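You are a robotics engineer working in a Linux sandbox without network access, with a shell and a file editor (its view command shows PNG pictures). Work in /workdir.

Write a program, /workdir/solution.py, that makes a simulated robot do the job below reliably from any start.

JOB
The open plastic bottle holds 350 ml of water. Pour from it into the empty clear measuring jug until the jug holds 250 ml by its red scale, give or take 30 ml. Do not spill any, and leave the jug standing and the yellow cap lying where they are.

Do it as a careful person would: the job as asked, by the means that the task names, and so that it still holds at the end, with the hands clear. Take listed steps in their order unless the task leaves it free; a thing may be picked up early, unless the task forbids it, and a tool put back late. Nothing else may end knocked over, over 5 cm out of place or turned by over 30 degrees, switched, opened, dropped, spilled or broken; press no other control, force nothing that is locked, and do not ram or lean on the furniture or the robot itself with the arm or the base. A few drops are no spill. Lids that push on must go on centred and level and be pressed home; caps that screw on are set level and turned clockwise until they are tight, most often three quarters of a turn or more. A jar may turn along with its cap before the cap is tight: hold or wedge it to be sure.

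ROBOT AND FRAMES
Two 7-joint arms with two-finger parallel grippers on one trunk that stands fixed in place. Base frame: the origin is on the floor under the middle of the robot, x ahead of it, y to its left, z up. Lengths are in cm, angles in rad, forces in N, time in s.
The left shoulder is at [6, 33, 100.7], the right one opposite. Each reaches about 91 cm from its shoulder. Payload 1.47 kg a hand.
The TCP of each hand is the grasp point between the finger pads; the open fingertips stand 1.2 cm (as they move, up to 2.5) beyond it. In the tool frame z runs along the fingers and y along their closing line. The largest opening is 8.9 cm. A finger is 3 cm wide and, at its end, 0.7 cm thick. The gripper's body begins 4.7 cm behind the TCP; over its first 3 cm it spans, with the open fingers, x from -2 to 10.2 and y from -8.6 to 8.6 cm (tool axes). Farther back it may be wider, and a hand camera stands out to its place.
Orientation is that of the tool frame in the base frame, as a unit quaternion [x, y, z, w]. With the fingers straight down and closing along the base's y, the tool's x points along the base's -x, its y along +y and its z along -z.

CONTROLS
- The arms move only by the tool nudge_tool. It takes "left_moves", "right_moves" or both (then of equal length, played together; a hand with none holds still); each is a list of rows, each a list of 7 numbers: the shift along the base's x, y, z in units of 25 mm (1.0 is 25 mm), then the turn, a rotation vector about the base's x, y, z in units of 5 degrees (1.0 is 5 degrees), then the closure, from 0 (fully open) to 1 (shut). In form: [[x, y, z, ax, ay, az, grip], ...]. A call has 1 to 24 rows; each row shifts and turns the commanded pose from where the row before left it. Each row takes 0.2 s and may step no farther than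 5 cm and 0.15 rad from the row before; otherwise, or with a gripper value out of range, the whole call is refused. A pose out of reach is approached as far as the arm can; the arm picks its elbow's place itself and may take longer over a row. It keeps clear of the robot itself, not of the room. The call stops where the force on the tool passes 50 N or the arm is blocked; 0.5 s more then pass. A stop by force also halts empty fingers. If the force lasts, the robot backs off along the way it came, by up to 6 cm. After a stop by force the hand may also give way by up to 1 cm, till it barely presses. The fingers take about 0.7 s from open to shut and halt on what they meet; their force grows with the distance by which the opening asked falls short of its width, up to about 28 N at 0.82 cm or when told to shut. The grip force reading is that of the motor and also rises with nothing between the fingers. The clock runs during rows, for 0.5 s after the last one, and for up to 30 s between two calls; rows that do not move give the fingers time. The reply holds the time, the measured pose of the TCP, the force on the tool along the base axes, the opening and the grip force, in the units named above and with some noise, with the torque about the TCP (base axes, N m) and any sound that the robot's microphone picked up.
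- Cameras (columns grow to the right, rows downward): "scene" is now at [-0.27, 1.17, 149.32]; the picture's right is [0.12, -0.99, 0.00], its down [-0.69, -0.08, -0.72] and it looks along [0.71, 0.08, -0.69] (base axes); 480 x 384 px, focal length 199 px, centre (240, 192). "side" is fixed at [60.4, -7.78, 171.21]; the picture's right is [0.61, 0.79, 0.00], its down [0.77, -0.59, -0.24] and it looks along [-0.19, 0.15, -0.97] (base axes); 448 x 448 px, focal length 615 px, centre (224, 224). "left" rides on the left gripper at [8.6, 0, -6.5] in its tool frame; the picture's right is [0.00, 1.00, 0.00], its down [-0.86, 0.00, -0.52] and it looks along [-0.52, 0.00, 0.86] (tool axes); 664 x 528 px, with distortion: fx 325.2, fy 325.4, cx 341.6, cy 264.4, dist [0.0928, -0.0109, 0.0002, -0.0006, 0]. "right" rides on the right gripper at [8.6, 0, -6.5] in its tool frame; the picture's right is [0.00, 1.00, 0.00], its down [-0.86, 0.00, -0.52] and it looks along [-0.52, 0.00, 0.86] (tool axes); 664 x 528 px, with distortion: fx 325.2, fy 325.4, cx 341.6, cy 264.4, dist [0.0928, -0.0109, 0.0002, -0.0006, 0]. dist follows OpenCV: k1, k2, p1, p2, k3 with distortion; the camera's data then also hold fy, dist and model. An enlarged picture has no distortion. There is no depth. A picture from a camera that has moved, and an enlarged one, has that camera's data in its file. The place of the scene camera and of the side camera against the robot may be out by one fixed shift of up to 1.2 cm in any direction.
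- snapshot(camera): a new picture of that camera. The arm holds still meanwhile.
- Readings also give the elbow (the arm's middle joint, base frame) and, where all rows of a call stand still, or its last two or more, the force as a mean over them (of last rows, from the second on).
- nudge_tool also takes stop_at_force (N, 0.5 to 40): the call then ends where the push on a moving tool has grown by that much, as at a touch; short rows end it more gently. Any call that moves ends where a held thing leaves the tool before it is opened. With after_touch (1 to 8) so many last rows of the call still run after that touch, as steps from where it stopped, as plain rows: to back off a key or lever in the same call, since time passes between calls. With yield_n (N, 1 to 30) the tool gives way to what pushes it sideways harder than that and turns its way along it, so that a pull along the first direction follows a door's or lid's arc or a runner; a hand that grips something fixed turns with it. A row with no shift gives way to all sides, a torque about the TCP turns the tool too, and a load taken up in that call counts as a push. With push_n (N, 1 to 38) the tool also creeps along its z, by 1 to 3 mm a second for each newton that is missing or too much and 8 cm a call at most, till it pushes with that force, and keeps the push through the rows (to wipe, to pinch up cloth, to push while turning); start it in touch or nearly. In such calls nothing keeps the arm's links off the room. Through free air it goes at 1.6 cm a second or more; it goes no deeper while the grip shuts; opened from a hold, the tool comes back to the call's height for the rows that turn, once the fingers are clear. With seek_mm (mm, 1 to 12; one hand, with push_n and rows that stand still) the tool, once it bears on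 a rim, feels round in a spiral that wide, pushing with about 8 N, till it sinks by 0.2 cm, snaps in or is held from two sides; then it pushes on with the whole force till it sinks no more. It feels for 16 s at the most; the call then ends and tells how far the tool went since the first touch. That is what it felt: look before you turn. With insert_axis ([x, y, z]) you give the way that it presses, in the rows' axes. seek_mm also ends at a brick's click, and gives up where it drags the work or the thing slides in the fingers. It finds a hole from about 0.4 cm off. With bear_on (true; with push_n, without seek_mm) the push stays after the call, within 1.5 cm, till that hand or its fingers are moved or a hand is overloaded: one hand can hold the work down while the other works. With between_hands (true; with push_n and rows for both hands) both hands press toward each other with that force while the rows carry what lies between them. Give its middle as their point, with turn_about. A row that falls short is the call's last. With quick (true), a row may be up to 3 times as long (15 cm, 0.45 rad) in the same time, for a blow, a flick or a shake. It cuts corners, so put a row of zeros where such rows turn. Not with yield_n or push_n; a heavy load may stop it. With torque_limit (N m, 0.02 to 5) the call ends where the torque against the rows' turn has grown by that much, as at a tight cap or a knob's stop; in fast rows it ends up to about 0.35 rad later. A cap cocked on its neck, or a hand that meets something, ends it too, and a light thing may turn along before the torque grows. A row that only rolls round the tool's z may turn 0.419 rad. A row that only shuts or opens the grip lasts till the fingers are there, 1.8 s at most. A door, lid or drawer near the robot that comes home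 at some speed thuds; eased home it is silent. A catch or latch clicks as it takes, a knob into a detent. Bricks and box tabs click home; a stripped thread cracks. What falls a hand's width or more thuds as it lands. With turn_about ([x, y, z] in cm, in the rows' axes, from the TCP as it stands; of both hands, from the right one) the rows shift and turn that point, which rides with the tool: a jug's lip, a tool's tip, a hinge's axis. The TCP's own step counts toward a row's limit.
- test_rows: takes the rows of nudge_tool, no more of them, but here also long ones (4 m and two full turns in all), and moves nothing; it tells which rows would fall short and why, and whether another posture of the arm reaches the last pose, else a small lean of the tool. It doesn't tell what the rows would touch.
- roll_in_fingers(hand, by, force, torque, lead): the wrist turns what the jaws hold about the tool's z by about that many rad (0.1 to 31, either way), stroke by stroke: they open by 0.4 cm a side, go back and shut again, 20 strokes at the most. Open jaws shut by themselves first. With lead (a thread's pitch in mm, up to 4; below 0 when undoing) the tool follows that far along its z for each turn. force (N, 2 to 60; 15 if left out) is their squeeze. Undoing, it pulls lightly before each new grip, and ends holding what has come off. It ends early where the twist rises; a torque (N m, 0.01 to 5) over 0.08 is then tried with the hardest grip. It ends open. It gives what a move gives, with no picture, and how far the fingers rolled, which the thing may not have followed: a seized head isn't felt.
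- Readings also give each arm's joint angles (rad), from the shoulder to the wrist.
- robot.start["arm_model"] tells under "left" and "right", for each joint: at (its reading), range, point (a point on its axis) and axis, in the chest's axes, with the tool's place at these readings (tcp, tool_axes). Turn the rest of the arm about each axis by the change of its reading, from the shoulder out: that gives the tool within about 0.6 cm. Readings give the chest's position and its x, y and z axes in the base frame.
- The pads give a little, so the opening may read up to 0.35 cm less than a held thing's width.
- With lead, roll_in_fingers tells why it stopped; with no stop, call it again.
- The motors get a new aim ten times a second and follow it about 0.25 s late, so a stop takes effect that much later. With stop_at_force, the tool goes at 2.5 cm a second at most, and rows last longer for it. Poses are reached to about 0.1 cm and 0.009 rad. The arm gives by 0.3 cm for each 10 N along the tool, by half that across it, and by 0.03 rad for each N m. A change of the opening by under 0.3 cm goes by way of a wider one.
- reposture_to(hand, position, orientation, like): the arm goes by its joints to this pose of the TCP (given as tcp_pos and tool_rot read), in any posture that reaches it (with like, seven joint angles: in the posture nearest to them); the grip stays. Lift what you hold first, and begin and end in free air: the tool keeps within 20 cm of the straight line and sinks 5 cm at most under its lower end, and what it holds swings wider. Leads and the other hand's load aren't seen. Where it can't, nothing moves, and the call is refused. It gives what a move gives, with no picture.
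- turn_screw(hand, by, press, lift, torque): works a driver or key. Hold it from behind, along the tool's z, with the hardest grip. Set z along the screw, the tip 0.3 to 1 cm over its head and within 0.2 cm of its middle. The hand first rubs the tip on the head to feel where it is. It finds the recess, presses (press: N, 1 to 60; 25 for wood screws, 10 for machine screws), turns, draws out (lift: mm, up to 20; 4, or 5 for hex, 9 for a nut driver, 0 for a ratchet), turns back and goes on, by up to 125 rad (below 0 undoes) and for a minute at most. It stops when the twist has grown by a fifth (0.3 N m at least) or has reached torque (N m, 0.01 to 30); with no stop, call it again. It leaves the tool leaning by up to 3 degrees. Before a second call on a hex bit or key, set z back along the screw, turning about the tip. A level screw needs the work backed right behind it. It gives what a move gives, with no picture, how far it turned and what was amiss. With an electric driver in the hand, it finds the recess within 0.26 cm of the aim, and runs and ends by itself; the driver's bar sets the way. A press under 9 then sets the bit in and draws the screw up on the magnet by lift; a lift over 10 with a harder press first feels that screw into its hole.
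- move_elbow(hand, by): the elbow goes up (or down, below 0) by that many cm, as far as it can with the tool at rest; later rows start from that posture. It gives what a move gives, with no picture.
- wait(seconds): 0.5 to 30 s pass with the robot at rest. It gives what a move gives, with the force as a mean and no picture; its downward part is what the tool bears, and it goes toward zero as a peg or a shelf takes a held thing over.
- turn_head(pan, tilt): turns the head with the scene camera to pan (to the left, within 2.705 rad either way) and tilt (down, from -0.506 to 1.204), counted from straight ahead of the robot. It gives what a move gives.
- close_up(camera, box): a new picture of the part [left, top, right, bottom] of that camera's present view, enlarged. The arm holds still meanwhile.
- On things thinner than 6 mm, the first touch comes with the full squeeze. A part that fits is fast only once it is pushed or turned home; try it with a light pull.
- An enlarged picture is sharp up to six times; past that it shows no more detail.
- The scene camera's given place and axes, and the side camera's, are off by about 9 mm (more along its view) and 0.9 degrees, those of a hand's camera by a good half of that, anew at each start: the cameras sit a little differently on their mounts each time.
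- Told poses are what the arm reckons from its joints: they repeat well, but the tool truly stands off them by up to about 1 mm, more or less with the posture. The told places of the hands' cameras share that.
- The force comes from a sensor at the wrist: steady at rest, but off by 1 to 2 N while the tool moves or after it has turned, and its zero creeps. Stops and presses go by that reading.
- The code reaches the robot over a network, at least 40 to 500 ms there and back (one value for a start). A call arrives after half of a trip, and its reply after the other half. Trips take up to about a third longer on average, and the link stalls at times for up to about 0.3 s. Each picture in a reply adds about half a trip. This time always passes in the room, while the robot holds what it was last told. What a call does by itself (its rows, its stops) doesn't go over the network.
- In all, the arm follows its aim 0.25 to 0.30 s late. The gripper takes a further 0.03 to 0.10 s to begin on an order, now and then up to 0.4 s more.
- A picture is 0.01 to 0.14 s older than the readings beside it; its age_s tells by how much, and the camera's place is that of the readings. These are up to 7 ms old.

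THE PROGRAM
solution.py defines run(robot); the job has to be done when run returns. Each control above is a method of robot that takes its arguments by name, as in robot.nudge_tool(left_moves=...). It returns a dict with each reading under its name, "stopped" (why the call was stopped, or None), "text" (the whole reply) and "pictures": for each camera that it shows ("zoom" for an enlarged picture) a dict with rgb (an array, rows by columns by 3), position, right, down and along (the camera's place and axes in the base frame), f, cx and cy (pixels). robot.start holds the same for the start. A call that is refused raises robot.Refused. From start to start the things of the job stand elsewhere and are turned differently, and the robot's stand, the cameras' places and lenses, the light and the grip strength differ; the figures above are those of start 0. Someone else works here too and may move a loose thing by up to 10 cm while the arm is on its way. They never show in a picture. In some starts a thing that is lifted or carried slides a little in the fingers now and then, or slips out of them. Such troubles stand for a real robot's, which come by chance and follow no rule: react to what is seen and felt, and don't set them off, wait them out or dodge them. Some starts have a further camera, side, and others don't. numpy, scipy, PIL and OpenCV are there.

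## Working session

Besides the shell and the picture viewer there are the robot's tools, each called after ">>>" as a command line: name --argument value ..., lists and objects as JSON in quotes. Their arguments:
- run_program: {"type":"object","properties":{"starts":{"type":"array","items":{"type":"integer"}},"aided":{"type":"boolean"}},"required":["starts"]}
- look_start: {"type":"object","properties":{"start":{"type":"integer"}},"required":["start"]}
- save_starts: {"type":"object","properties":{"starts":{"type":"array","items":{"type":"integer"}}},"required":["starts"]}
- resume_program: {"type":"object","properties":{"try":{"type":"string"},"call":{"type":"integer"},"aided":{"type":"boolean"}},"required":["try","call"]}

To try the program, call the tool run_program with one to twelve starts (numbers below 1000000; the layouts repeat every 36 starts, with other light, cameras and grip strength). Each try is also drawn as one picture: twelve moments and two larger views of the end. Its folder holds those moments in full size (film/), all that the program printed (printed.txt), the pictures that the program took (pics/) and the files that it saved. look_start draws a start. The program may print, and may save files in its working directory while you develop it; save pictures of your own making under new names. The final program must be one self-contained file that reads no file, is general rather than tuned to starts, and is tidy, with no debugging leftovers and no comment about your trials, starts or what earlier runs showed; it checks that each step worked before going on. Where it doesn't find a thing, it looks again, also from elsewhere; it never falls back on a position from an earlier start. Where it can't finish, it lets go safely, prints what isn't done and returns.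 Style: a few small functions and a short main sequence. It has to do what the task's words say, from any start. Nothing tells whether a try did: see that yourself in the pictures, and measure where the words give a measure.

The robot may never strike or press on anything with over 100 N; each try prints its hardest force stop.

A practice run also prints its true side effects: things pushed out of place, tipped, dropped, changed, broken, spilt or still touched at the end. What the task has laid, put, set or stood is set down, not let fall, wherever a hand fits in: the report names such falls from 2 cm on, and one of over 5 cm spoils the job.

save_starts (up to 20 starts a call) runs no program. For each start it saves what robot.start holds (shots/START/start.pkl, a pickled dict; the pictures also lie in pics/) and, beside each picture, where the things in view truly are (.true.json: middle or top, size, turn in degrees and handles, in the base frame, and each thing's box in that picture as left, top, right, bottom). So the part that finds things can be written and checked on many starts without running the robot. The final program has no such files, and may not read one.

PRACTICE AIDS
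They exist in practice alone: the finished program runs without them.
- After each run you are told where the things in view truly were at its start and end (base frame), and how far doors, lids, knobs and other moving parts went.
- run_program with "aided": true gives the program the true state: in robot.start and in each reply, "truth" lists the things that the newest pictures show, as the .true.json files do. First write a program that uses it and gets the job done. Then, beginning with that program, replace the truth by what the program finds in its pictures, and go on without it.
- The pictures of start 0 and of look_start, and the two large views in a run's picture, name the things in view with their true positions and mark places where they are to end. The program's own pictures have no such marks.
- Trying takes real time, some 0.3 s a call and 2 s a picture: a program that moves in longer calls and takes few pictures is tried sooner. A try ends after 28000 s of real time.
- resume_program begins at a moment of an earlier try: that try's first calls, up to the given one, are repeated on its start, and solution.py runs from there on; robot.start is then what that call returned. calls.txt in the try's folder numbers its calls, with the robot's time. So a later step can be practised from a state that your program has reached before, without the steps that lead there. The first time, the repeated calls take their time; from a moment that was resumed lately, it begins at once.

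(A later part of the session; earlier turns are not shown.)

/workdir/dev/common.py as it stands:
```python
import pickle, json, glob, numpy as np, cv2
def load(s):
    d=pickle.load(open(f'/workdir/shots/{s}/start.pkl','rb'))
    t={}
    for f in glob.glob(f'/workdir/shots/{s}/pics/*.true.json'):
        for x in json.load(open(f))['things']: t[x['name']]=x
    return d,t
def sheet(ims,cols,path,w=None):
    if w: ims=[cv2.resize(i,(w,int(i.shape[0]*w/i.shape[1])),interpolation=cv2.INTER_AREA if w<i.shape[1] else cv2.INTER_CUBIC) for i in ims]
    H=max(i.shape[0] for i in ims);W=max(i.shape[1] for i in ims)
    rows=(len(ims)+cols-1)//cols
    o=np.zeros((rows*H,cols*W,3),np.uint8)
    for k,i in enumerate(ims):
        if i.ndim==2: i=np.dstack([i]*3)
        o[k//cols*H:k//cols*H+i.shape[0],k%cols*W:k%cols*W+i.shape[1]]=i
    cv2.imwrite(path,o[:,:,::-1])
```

View /tmp/S0.png

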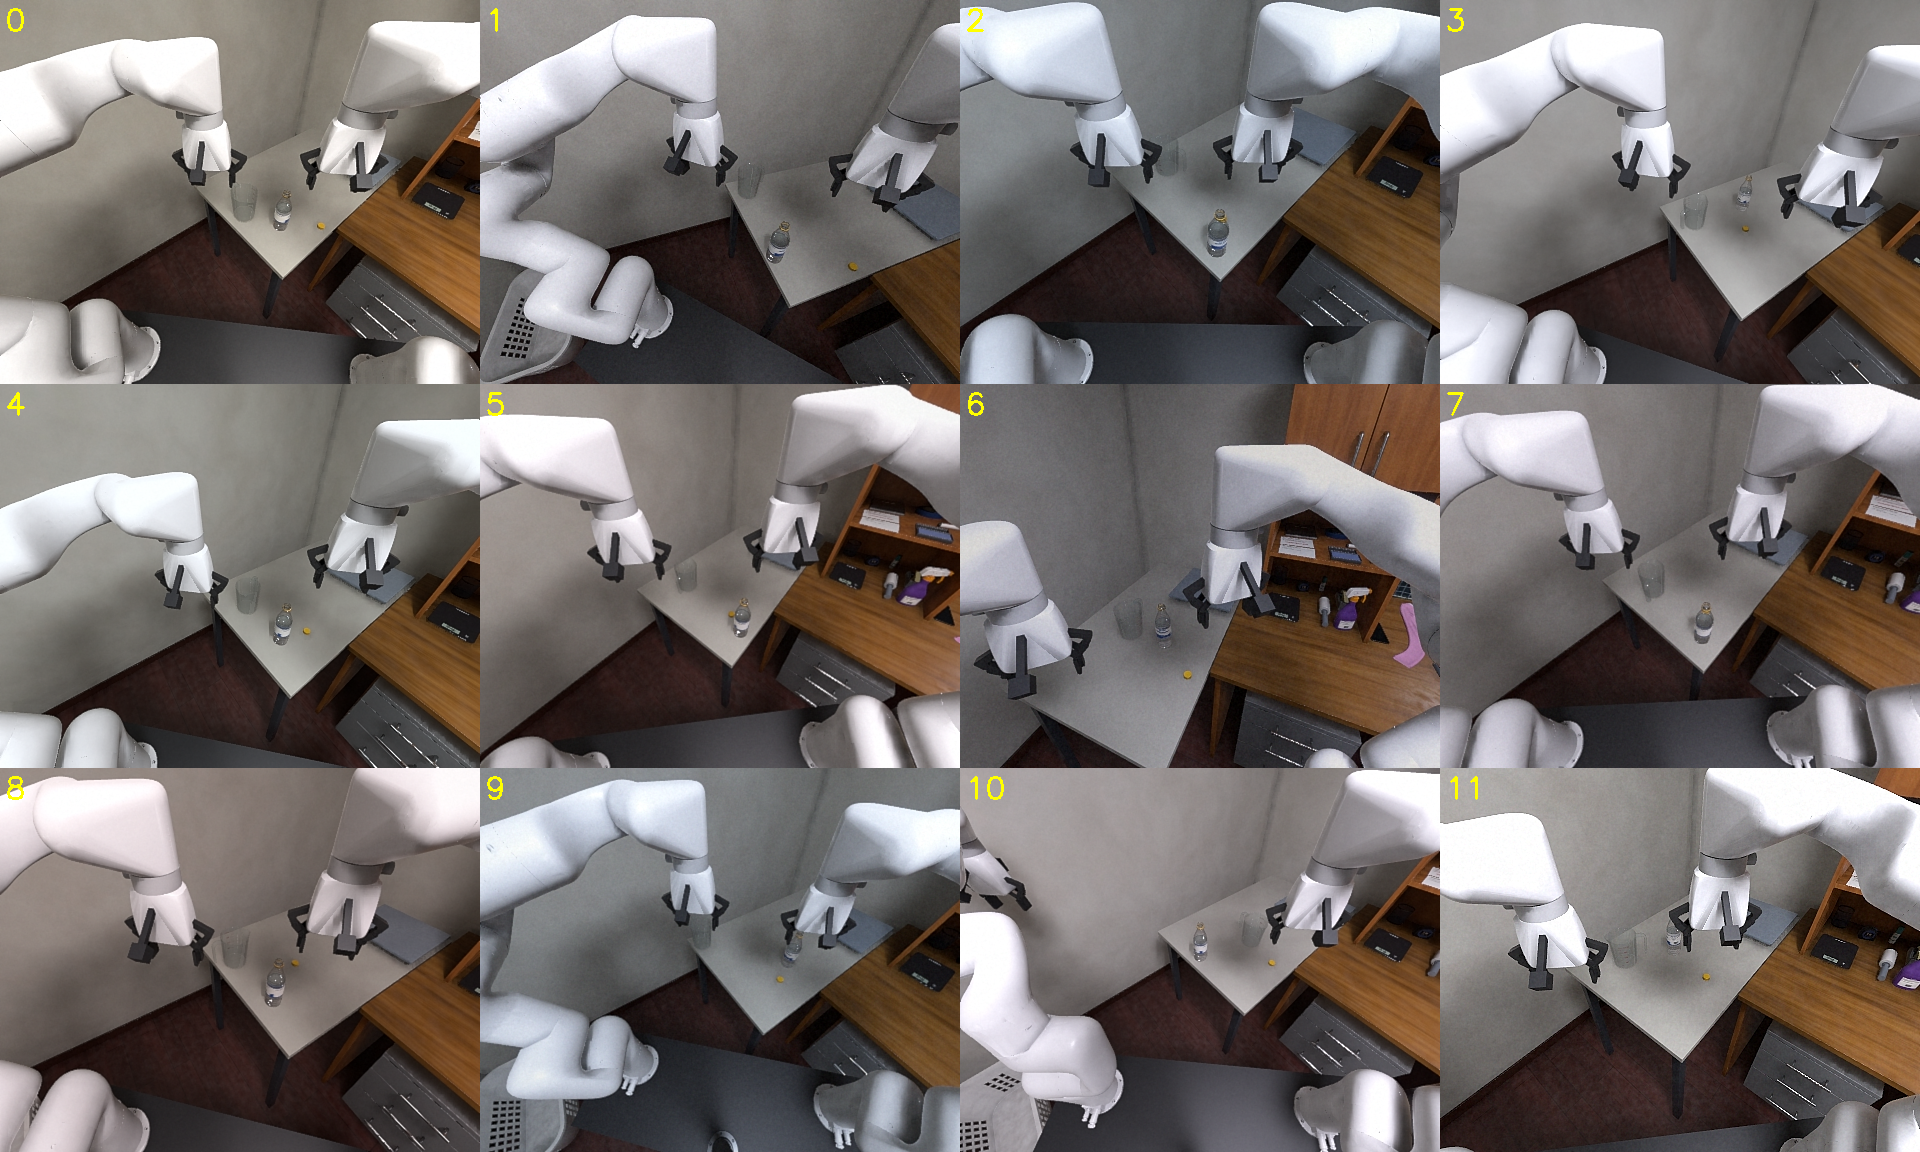

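View /tmp/R1.png

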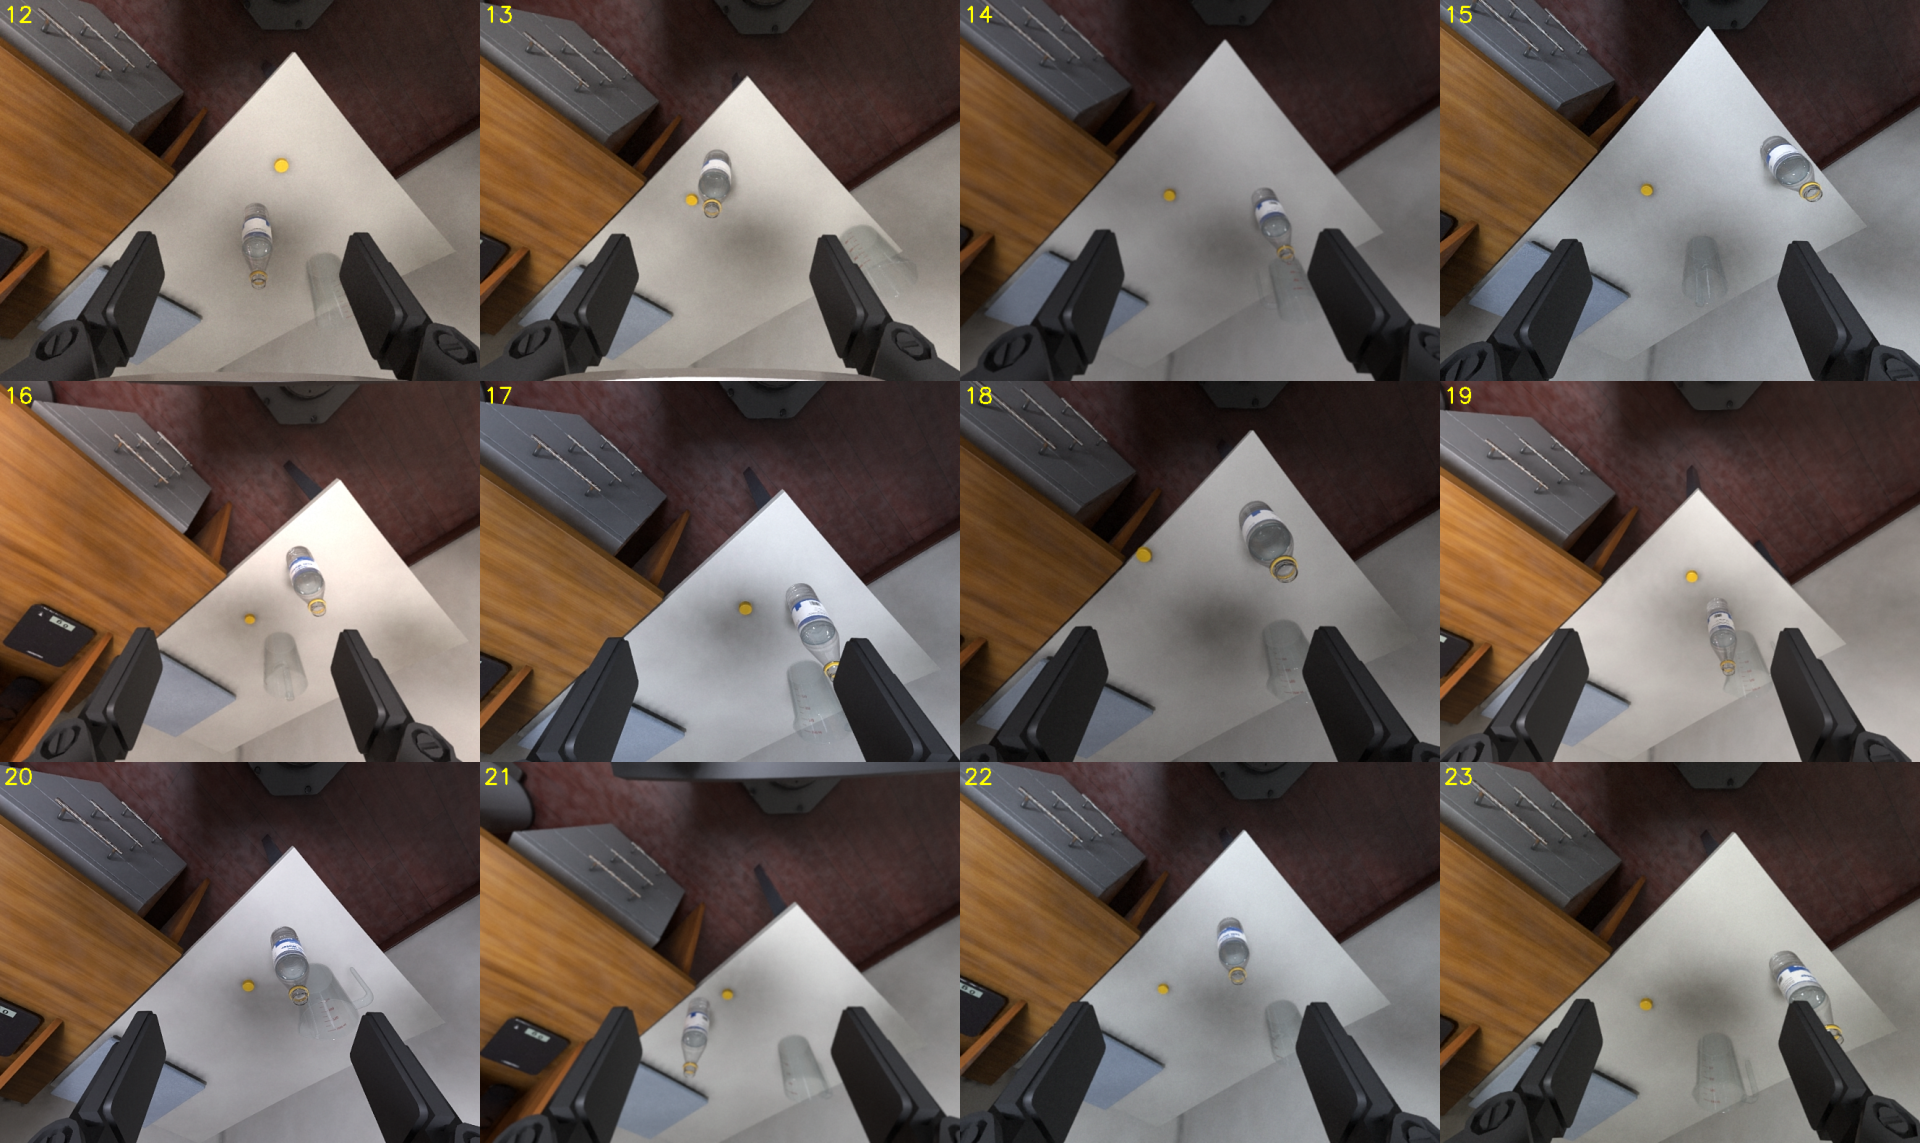

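View /tmp/L2.png

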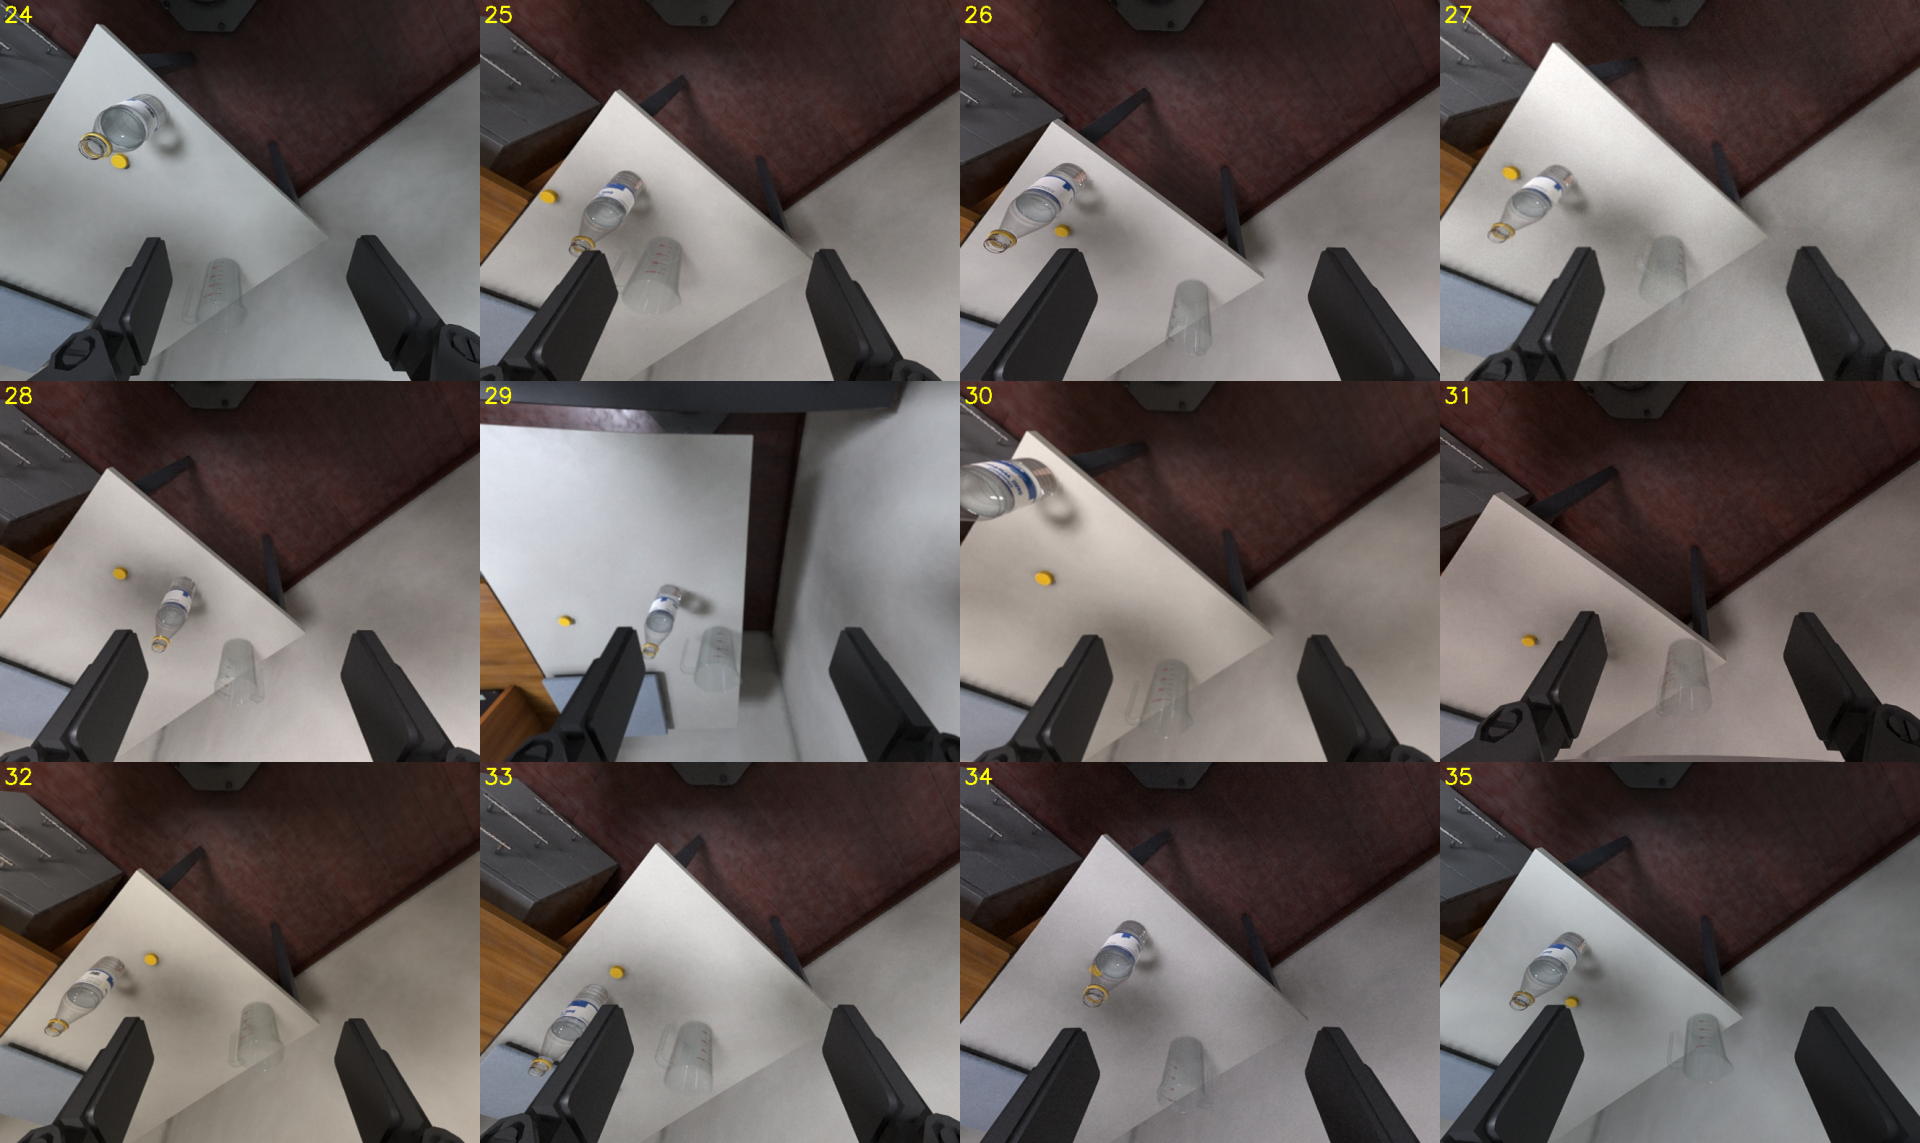

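View /tmp/S2.png

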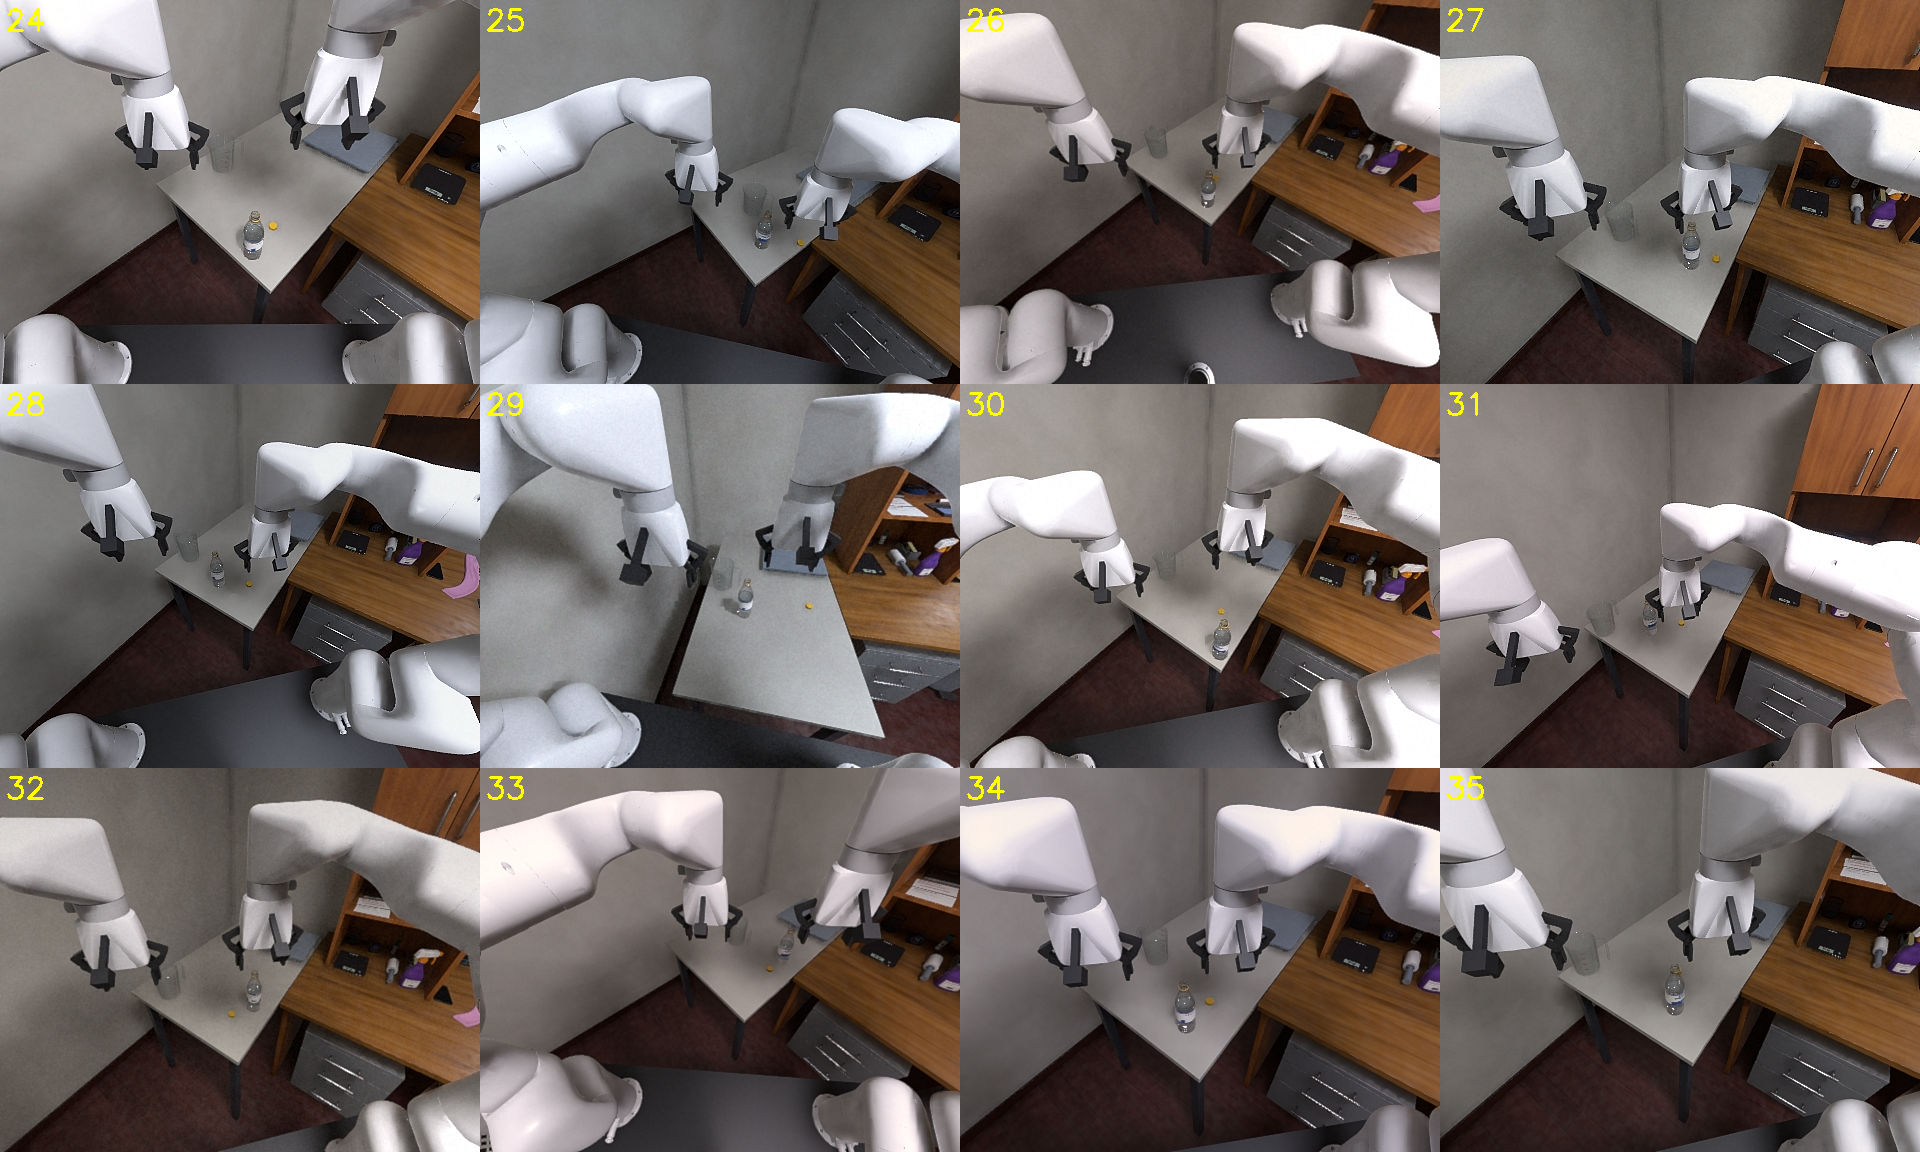

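```bash
cd /workdir/dev; python3 -c "
from common import *
for s in range(36):
    d,t=load(s)
    p=d['pictures']
    print(s,d['left_joint angles'],d['right_joint angles'],d['left_tool_rot'],p['left']['f'],p['right']['f'],p['scene']['f'],p['left']['rgb'].shape,p['left']['dist'][:2])
d,t=load(2);print(t['lid'])
"
```

```text
0 [0.913, -0.328, -0.258, 1.796, -0.082, 1.662, -2.48] [1.077, -0.412, -0.386, 1.785, -0.152, 1.738, -2.447] [-0.001, 1.0, 0.0, 0.0] 325.2 325.2 198.7 (528, 664, 3) [ 0.0928 -0.0109]
1 [1.218, -0.78, -0.426, 1.915, -0.314, 1.943, -2.351] [0.696, -0.161, -0.04, 1.555, -0.007, 1.747, -2.485] [-0.001, 1.0, -0.001, -0.001] 325.2 325.2 201.6 (528, 664, 3) [ 0.0928 -0.0109]
2 [1.07, -0.463, -0.391, 1.96, -0.171, 1.613, -2.433] [0.918, -0.311, -0.251, 1.869, -0.077, 1.574, -2.464] [0.0, 1.0, 0.0, 0.0] 325.2 325.2 231.0 (528, 664, 3) [ 0.0928 -0.0109]
3 [1.127, -0.45, -0.419, 1.642, -0.19, 1.909, -2.457] [1.18, -0.365, -0.456, 1.635, -0.164, 1.834, -2.435] [-0.001, 1.0, 0.0, 0.001] 325.2 325.2 197.7 (528, 664, 3) [ 0.0928 -0.0109]
4 [1.03, -0.579, -0.374, 1.984, -0.204, 1.702, -2.454] [1.028, -0.26, -0.351, 1.529, -0.094, 1.857, -2.482] [-0.001, 1.0, 0.001, 0.0] 325.2 325.2 203.4 (528, 664, 3) [ 0.0928 -0.0109]
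5 [1.051, -0.319, -0.365, 1.677, -0.115, 1.765, -2.457] [1.218, -0.487, -0.466, 1.684, -0.223, 1.892, -2.416] [-0.002, 1.0, 0.0, 0.0] 325.2 325.2 183.2 (528, 664, 3) [ 0.0928 -0.0109]
6 [0.827, -0.257, -0.162, 1.817, -0.04, 1.576, -2.471] [1.216, -0.632, -0.436, 1.738, -0.276, 1.974, -2.396] [-0.001, 1.0, -0.001, 0.0] 325.2 325.2 227.8 (528, 664, 3) [ 0.0928 -0.0109]
7 [1.243, -0.433, -0.496, 1.794, -0.202, 1.73, -2.388] [1.192, -0.442, -0.459, 1.721, -0.195, 1.817, -2.417] [0.0, 1.0, 0.0, 0.0] 325.2 325.2 202.2 (528, 664, 3) [ 0.0928 -0.0109]
8 [1.318, -0.754, -0.506, 1.995, -0.349, 1.819, -2.297] [0.6, -0.148, 0.061, 1.588, 0.009, 1.702, -2.48] [0.0, 1.0, 0.0, 0.0] 325.2 325.2 233.9 (528, 664, 3) [ 0.0928 -0.0109]
9 [1.19, -0.449, -0.461, 1.808, -0.195, 1.737, -2.4] [1.073, -0.394, -0.384, 1.857, -0.145, 1.651, -2.436] [-0.003, 1.0, -0.001, -0.001] 325.2 325.2 184.7 (528, 664, 3) [ 0.0928 -0.0109]
10 [-0.099, 0.218, -0.674, 1.332, 0.136, 1.641, 2.389] [1.087, -0.501, -0.398, 1.864, -0.192, 1.742, -2.445] [0.0, 1.0, 0.0, -0.001] 325.2 325.2 193.9 (528, 664, 3) [ 0.0928 -0.0109]
11 [1.103, -0.494, -0.415, 1.932, -0.192, 1.665, -2.426] [0.901, -0.248, -0.243, 1.607, -0.059, 1.775, -2.489] [-0.001, 1.0, -0.001, 0.0] 325.2 325.2 249.2 (528, 664, 3) [ 0.0928 -0.0109]
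12 [0.559, -0.243, 0.019, 1.585, 0.005, 1.799, -2.562] [1.166, -0.412, -0.447, 1.826, -0.175, 1.688, -2.41] [-0.001, 1.0, 0.0, 0.0] 325.2 325.2 186.7 (528, 664, 3) [ 0.0928 -0.0109]
13 [1.138, -0.45, -0.428, 1.791, -0.185, 1.761, -2.429] [1.129, -0.335, -0.417, 1.648, -0.14, 1.801, -2.443] [0.0, 1.0, 0.0, 0.0] 325.2 325.2 181.0 (528, 664, 3) [ 0.0928 -0.0109]
14 [1.274, -0.565, -0.48, 1.707, -0.272, 1.934, -2.381] [0.716, -0.176, -0.077, 1.518, -0.016, 1.801, -2.503] [-0.001, 1.0, 0.001, 0.002] 325.2 325.2 235.8 (528, 664, 3) [ 0.0928 -0.0109]
15 [0.789, -0.372, -0.183, 1.805, -0.066, 1.702, -2.534] [1.04, -0.281, -0.361, 1.553, -0.103, 1.85, -2.478] [0.0, 1.0, 0.0, 0.0] 325.2 325.2 179.7 (528, 664, 3) [ 0.0928 -0.0109]
16 [0.609, -0.105, 0.068, 1.496, 0.007, 1.749, -2.464] [1.215, -0.623, -0.442, 1.772, -0.271, 1.934, -2.393] [0.0, 1.0, 0.0, 0.0] 325.2 325.2 220.6 (528, 664, 3) [ 0.0928 -0.0109]
17 [1.045, -0.298, -0.363, 1.597, -0.108, 1.822, -2.471] [1.122, -0.518, -0.428, 1.988, -0.208, 1.632, -2.41] [0.0, 1.0, 0.0, 0.0] 325.2 325.2 195.3 (528, 664, 3) [ 0.0928 -0.0109]
18 [0.99, -0.398, -0.325, 1.913, -0.126, 1.604, -2.459] [1.056, -0.415, -0.375, 1.918, -0.148, 1.613, -2.438] [0.001, 1.0, -0.001, 0.002] 325.2 325.2 188.2 (528, 664, 3) [ 0.0928 -0.0109]
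19 [1.068, -0.321, -0.382, 1.59, -0.122, 1.85, -2.473] [1.007, -0.272, -0.333, 1.581, -0.091, 1.817, -2.478] [0.0, 1.0, 0.0, 0.0] 325.2 325.2 191.9 (528, 664, 3) [ 0.0928 -0.0109]
20 [0.707, -0.194, -0.059, 1.607, -0.01, 1.724, -2.494] [1.241, -0.545, -0.483, 1.834, -0.248, 1.789, -2.379] [0.0, 1.0, -0.001, 0.0] 325.2 325.2 186.7 (528, 664, 3) [ 0.0928 -0.0109]
21 [0.632, -0.042, 0.08, 1.407, 0.005, 1.775, -2.428] [1.157, -0.744, -0.394, 1.852, -0.288, 1.981, -2.398] [0.0, 1.0, -0.001, 0.0] 325.2 325.2 178.9 (528, 664, 3) [ 0.0928 -0.0109]
22 [0.892, -0.229, -0.241, 1.532, -0.056, 1.831, -2.499] [1.194, -0.545, -0.44, 1.677, -0.241, 1.957, -2.423] [0.0, 1.0, 0.0, 0.0] 325.2 325.2 188.7 (528, 664, 3) [ 0.0928 -0.0109]
23 [1.443, -0.522, -0.593, 1.71, -0.293, 1.862, -2.313] [0.929, -0.3, -0.258, 1.855, -0.075, 1.578, -2.457] [0.0, 1.0, -0.001, -0.001] 325.2 325.2 236.4 (528, 664, 3) [ 0.0928 -0.0109]
24 [1.033, -0.367, -0.351, 1.803, -0.126, 1.682, -2.452] [1.173, -0.365, -0.452, 1.602, -0.164, 1.864, -2.442] [-0.001, 1.0, 0.0, 0.001] 325.2 325.2 229.5 (528, 664, 3) [ 0.0928 -0.0109]
25 [0.902, -0.33, -0.253, 1.787, -0.08, 1.674, -2.482] [1.115, -0.482, -0.424, 1.986, -0.192, 1.599, -2.414] [-0.002, 1.0, 0.0, -0.001] 325.2 325.2 190.4 (528, 664, 3) [ 0.0928 -0.0109]
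26 [1.206, -0.586, -0.468, 1.925, -0.257, 1.745, -2.381] [1.059, -0.405, -0.377, 1.895, -0.143, 1.625, -2.438] [0.0, 1.0, 0.0, 0.0] 325.2 325.2 185.5 (528, 664, 3) [ 0.0928 -0.0109]
27 [0.817, -0.213, -0.164, 1.595, -0.035, 1.756, -2.491] [1.155, -0.471, -0.44, 1.88, -0.197, 1.695, -2.412] [0.0, 1.0, 0.0, 0.0] 325.2 325.2 226.9 (528, 664, 3) [ 0.0928 -0.0109]
28 [1.045, -0.307, -0.367, 1.587, -0.113, 1.843, -2.477] [1.051, -0.461, -0.379, 1.983, -0.166, 1.592, -2.438] [0.0, 1.0, 0.0, 0.0] 325.2 325.2 184.1 (528, 664, 3) [ 0.0928 -0.0109]
29 [0.48, -0.539, 0.096, 1.765, 0.052, 1.913, -2.562] [0.585, -0.129, 0.058, 1.463, 0.009, 1.806, -2.498] [0.001, 1.0, 0.0, 0.0] 325.2 325.2 195.5 (528, 664, 3) [ 0.0928 -0.0109]
30 [1.126, -0.433, -0.424, 1.913, -0.175, 1.628, -2.416] [1.18, -0.367, -0.456, 1.637, -0.164, 1.833, -2.433] [0.0, 1.0, 0.0, 0.0] 325.2 325.2 191.9 (528, 664, 3) [ 0.0928 -0.0109]
31 [1.009, -0.663, -0.372, 2.091, -0.227, 1.677, -2.454] [0.831, -0.264, -0.176, 1.742, -0.047, 1.66, -2.485] [0.0, 1.0, 0.0, 0.0] 325.2 325.2 188.9 (528, 664, 3) [ 0.0928 -0.0109]
32 [1.051, -0.281, -0.363, 1.602, -0.103, 1.801, -2.463] [1.169, -0.33, -0.452, 1.567, -0.148, 1.869, -2.449] [0.0, 1.0, 0.0, 0.001] 325.2 325.2 207.4 (528, 664, 3) [ 0.0928 -0.0109]
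33 [0.661, -0.14, 0.017, 1.597, 0.003, 1.684, -2.464] [1.192, -0.527, -0.447, 1.716, -0.232, 1.901, -2.417] [0.001, 1.0, 0.0, 0.0] 325.2 325.2 183.6 (528, 664, 3) [ 0.0928 -0.0109]
34 [0.93, -0.386, -0.284, 1.84, -0.103, 1.672, -2.485] [0.925, -0.278, -0.25, 1.805, -0.068, 1.607, -2.459] [0.0, 1.0, -0.002, 0.0] 325.2 325.2 248.7 (528, 664, 3) [ 0.0928 -0.0109]
35 [1.241, -0.415, -0.49, 1.681, -0.199, 1.827, -2.407] [1.185, -0.424, -0.457, 1.754, -0.185, 1.772, -2.416] [0.0, 1.0, 0.001, 0.0] 325.2 325.2 249.4 (528, 664, 3) [ 0.0928 -0.0109]
{'name': 'lid', 'centre': [51.1, -8.6, 75.6], 'size': [3.2, 3.2, 1.3], 'yaw': -135.0, 'tilt': 0, 'foot_top_z': [75.0, 76.3], 'box': [169, 233, 194, 254]}
```

```bash
cd /workdir; cat > dev/lib0.py <<'E'
import pickle, numpy as np, cv2
from scipy.spatial.transform import Rotation as Rot
from scipy.optimize import least_squares

def unit(v): v=np.asarray(v,float); return v/np.linalg.norm(v)
def rot(v): return cv2.Rodrigues(np.asarray(v,float))[0]

class Arm:
    def __init__(s,start,hand):
        m=start['arm_model'][hand]; A=np.array(start['chest axes']); o=np.array(start['chest position'])
        s.at=np.array(m['at']); s.rng=np.array(m['range']); s.pt=np.array(m['point'])@A+o
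        s.ax=np.array([unit(a) for a in np.array(m['axis'])@A]); s.tcp=np.array(m['tcp'])@A+o
        s.R=Rot.from_matrix((np.array(m['tool_axes'])@A).T).as_matrix()
    def fk(s,q):
        R=np.eye(3);t=np.zeros(3);P=[];A=[]
        for p,a,d in zip(s.pt,s.ax,q-s.at):
            P.append(R@p+t);A.append(R@a)
            Q=rot(a*d); t=t+R@(p-Q@p); R=R@Q
        return R@s.tcp+t,R@s.R,np.array(P),np.array(A)
    def ik(s,p,R,q,it=80):
        q=np.array(q,float)
        for _ in range(it):
            p0,R0,P,A=s.fk(q)
            e=np.r_[p-p0,30*cv2.Rodrigues(R@R0.T)[0].ravel()]
            if np.linalg.norm(e)<0.05: return q
            J=np.vstack([np.cross(A,p0-P).T,30*A.T])
            dq=J.T@np.linalg.solve(J@J.T+2*np.eye(6),e)
            q=np.clip(q+dq/max(1,abs(dq).max()/0.3),s.rng[:,0]+.05,s.rng[:,1]-.05)
        return None

def tool_axes(yaw,pitch=0.0):
    z=np.array([np.cos(yaw)*np.cos(pitch),np.sin(yaw)*np.cos(pitch),-np.sin(pitch)])
    y=np.array([np.sin(yaw),-np.cos(yaw),0]); return np.c_[np.cross(y,z),y,z]

class Bot:
    def __init__(s,robot):
        s.r=robot; s.now=robot.start; s.log=[('start',{},robot.start)]; s.grip={'left':0,'right':0}
        if 'arm_model' in robot.start: s.arm={h:Arm(robot.start,h) for h in('left','right')}
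    def call(s,name,**k):
        o=getattr(s.r,name)(**k); s.log.append((name,k,o))
        if 'left_tcp_pos' in o or 'right_tcp_pos' in o: s.now={**s.now,**o}
        if o.get('stopped'): print(name,'STOPPED',o['stopped'])
        return o
    def pose(s,h): return np.array(s.now[h+'_tcp_pos']),Rot.from_quat(s.now[h+'_tool_rot']).as_matrix()
    def move(s,h,p,R,step=3,turn=0.1,**k):
        p0,R0=s.pose(h); d=np.array(p)-p0; w=Rot.from_matrix(R@R0.T).as_rotvec()
        n=int(np.ceil(max(np.linalg.norm(d)/step,np.linalg.norm(w)/turn,1)))
        row=[*(d/n/2.5),*(np.degrees(w)/n/5),s.grip[h]]
        row=[float(x) for x in row]
        while n>0:
            o=s.call('nudge_tool',**{h+'_moves':[row]*min(n,24)},**k); n-=24
            if o['stopped']: break
        p1,R1=s.pose(h); print('move',h,np.round(p,1),'err',np.round(p1-p,2),round(np.degrees(Rot.from_matrix(R@R1.T).magnitude()),2),s.now[h+'_joint angles'])
        return o
    def save(s): pickle.dump(s.log,open('log.pkl','wb'))

def project(pic,P):
    d=np.asarray(P,float)-pic['position']
    z=d@pic['along']; x=d@pic['right']/z; y=d@pic['down']/z
    if 'dist' in pic:
        k1,k2,p1,p2,k3=pic['dist']; r=x*x+y*y; g=1+r*(k1+r*(k2+r*k3))
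        x,y=x*g+2*p1*x*y+p2*(r+2*x*x),y*g+p1*(r+2*y*y)+2*p2*x*y
    return np.stack([pic['f']*x+pic['cx'],pic.get('fy',pic['f'])*y+pic['cy']],-1)
E
cat dev/lib0.py > solution.py; cat >> solution.py <<'E'

def look(b,h,target,yaw,down,dist,half=11):
    R=tool_axes(yaw,down-0.542); al=R@np.array([-.516,0,.857])
    p=np.array(target)-dist*al-R@np.array([8.6,0,-6.5])
    return p,R
def zoom(b,h,target,half):
    pic=b.call('snapshot',camera=h)['pictures'][h]
    c=project(pic,target); r=half*pic['f']/np.linalg.norm(np.array(target)-pic['position'])
    o=b.call('close_up',camera=h,box=[int(c[0]-r),int(c[1]-r),int(c[0]+r),int(c[1]+r)])
    print(o['text']); print({k:(v if k!='rgb' else v.shape) for k,v in o['pictures']['zoom'].items()})
def run(robot):
    b=Bot(robot)
    try:
        print(robot.start['truth'])
        print([m for m in dir(robot) if not m.startswith('_')])
        J=[60.7,6.4,82];B=[55.4,-10,85.6]
        zoom(b,'scene',J,12);zoom(b,'left',J,12);zoom(b,'right',B,12)
        o=b.move('left',[25,38,118],b.pose('left')[1]); print(o['text'],o.keys(),o['pictures'].keys())
        p,R=look(b,'right',B,0.5,0.6,28)
        q=b.arm['right'].ik(p,R,[0.4,-0.3,0,0.5,0,-0.5,0]); print(p,q)
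        o=b.call('reposture_to',hand='right',position=[35,-18,115],orientation=Rot.from_matrix(tool_axes(0.5,1.0)).as_quat().tolist(),like=[0.5,-0.6,0,1.2,0,1,0]); print(o['text'])
        o=b.call('test_rows',right_moves=[[20,0,0,0,0,0,0],[20,0,0,0,0,0,0]]); print(o)
        p,R=look(b,'right',B,0.5,0.9,28); b.move('right',p,R); zoom(b,'right',B,12)
        o=b.call('reposture_to',hand='left',position=[35,20,115],orientation=Rot.from_matrix(tool_axes(-0.5,1.0)).as_quat().tolist(),like=[0.5,-0.6,0,1.2,0,1,0]); print(o['text'])
        for down,dist in((1.45,35),(1.0,30),(0.7,25)):
            p,R=look(b,'left',J,-0.45,down,dist); b.move('left',p,R); zoom(b,'left',J,12)
        print(b.call('wait',seconds=1)['text'])
    finally: b.save()
E
```

```text
(no output)
```

>>> run_program --starts '[0]' --aided true

```text
start 0: the program ran to its end; ended at 22 s after 23 calls; force stops 0; side effects: none; picture: runs/003_start0/film.png
truly, at the start (base frame, cm): water bottle middle [55.4, -10.0, 85.6], turned -2.0 degrees; measuring jug middle [62.2, 7.6, 82.2], turned 38.0 degrees
truly, at the end (base frame, cm): water bottle middle [55.4, -10.0, 85.6], turned -2.0 degrees; measuring jug middle [62.2, 7.6, 82.2], turned 38.0 degrees; lid middle [56.6, -28.2, 75.6], turned -135.0 degrees
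t_tcp_pos: [42.8, -16.86, 97.25]
right_tool_rot: [0.794, 0.204, 0.555, -0.14]
right_wrist_force: [2.6, -0.8, -0.5]
right_wrist_torque: [0.08, 0.1, 0.29]
right_grip_width: 8.88
right_grip_force: 0.1
right_joint angles: [-0.236, -0.819, 0.789, 2.918, 2.55, 0.538, -2.136]
right_elbow: [-11.52, -25.0, 123.39]
chest position: [0.02, 0.0, 100.69]
chest axes: [[1.0, 0.0, 0.0], [0.0, 1.0, 0.0], [0.0, 0.0, 1.0]]
head pan, tilt: [0.119, 0.768]
move left [ 54.4   9.4 106.3] err [ 0.02 -0.01  0.08] 0.33 [-0.702, -0.457, 1.056, 2.224, 0.771, 0.581, -0.543]
2.38 times; it has an f, cx and cy of its own
{'position': array([ 56.97,   7.98, 116.85]), 'right': array([-0.437 , -0.8995, -0.0036]), 'down': array([-0.8932,  0.4343, -0.117 ]), 'along': array([ 0.1067, -0.0479, -0.9931]), 'f': 775.3, 'cx': 335.5, 'cy': 262.7, 'age_s': 0.023, 'rgb': (524, 664, 3)}
move left [47.9 12.6 96.7] err [0.04 0.03 0.03] 0.31 [-0.524, -0.606, 1.082, 2.628, 2.58, 0.387, -2.122]
2.04 times; it has an f, cx and cy of its own
{'position': array([ 46.15,  13.29, 107.3 ]), 'right': array([-0.4351, -0.9004,  0.002 ]), 'down': array([-0.7587,  0.3654, -0.5394]), 'along': array([ 0.4848, -0.2362, -0.842 ]), 'f': 664.5, 'cx': 336.8, 'cy': 260.6, 'age_s': 0.02, 'rgb': (524, 664, 3)}
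move left [48.  12.5 88.6] err [-0.03  0.02  2.47] 5.24 [-0.845, -0.997, 1.574, 2.779, 3.06, 0.846, -2.063]
1.80 times; it has an f, cx and cy of its own
{'position': array([ 44.32,  14.16, 101.06]), 'right': array([-0.4371, -0.8994,  0.003 ]), 'down': array([-0.642 ,  0.3097, -0.7013]), 'along': array([ 0.6299, -0.3084, -0.7128]), 'f': 584.1, 'cx': 337.0, 'cy': 253.0, 'age_s': 0.044, 'rgb': (524, 664, 3)}
time: 22.4
left_tcp_pos: [48.02, 12.52, 91.08]
left_tool_rot: [0.77, -0.176, 0.598, 0.138]
left_wrist_force: [0.6, 1.4, -1.2]
left_mean force: [0.74, 1.45, -1.36]
left_wrist_torque: [-0.16, -0.18, -0.27]
left_grip_width: 8.88
left_grip_force: 0.2
left_joint angles: [-0.845, -0.997, 1.574, 2.779, 3.06, 0.846, -2.063]
left_elbow: [-6.39, 11.1, 116.62]
right_tcp_pos: [42.76, -16.87, 97.22]
right_tool_rot: [0.794, 0.204, 0.555, -0.141]
right_wrist_force: [2.7, -0.9, -0.8]
right_mean force: [2.64, -0.88, -0.8]
right_wrist_torque: [0.1, 0.08, 0.3]
right_grip_width: 8.88
right_grip_force: 0.0
right_joint angles: [-0.234, -0.82, 0.789, 2.92, 2.552, 0.538, -2.136]
right_elbow: [-11.52, -25.0, 123.39]
chest position: [0.02, 0.0, 100.69]
chest axes: [[1.0, 0.0, 0.0], [0.0, 1.0, 0.0], [0.0, 0.0, 1.0]]
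head pan, tilt: [0.119, 0.768]
```

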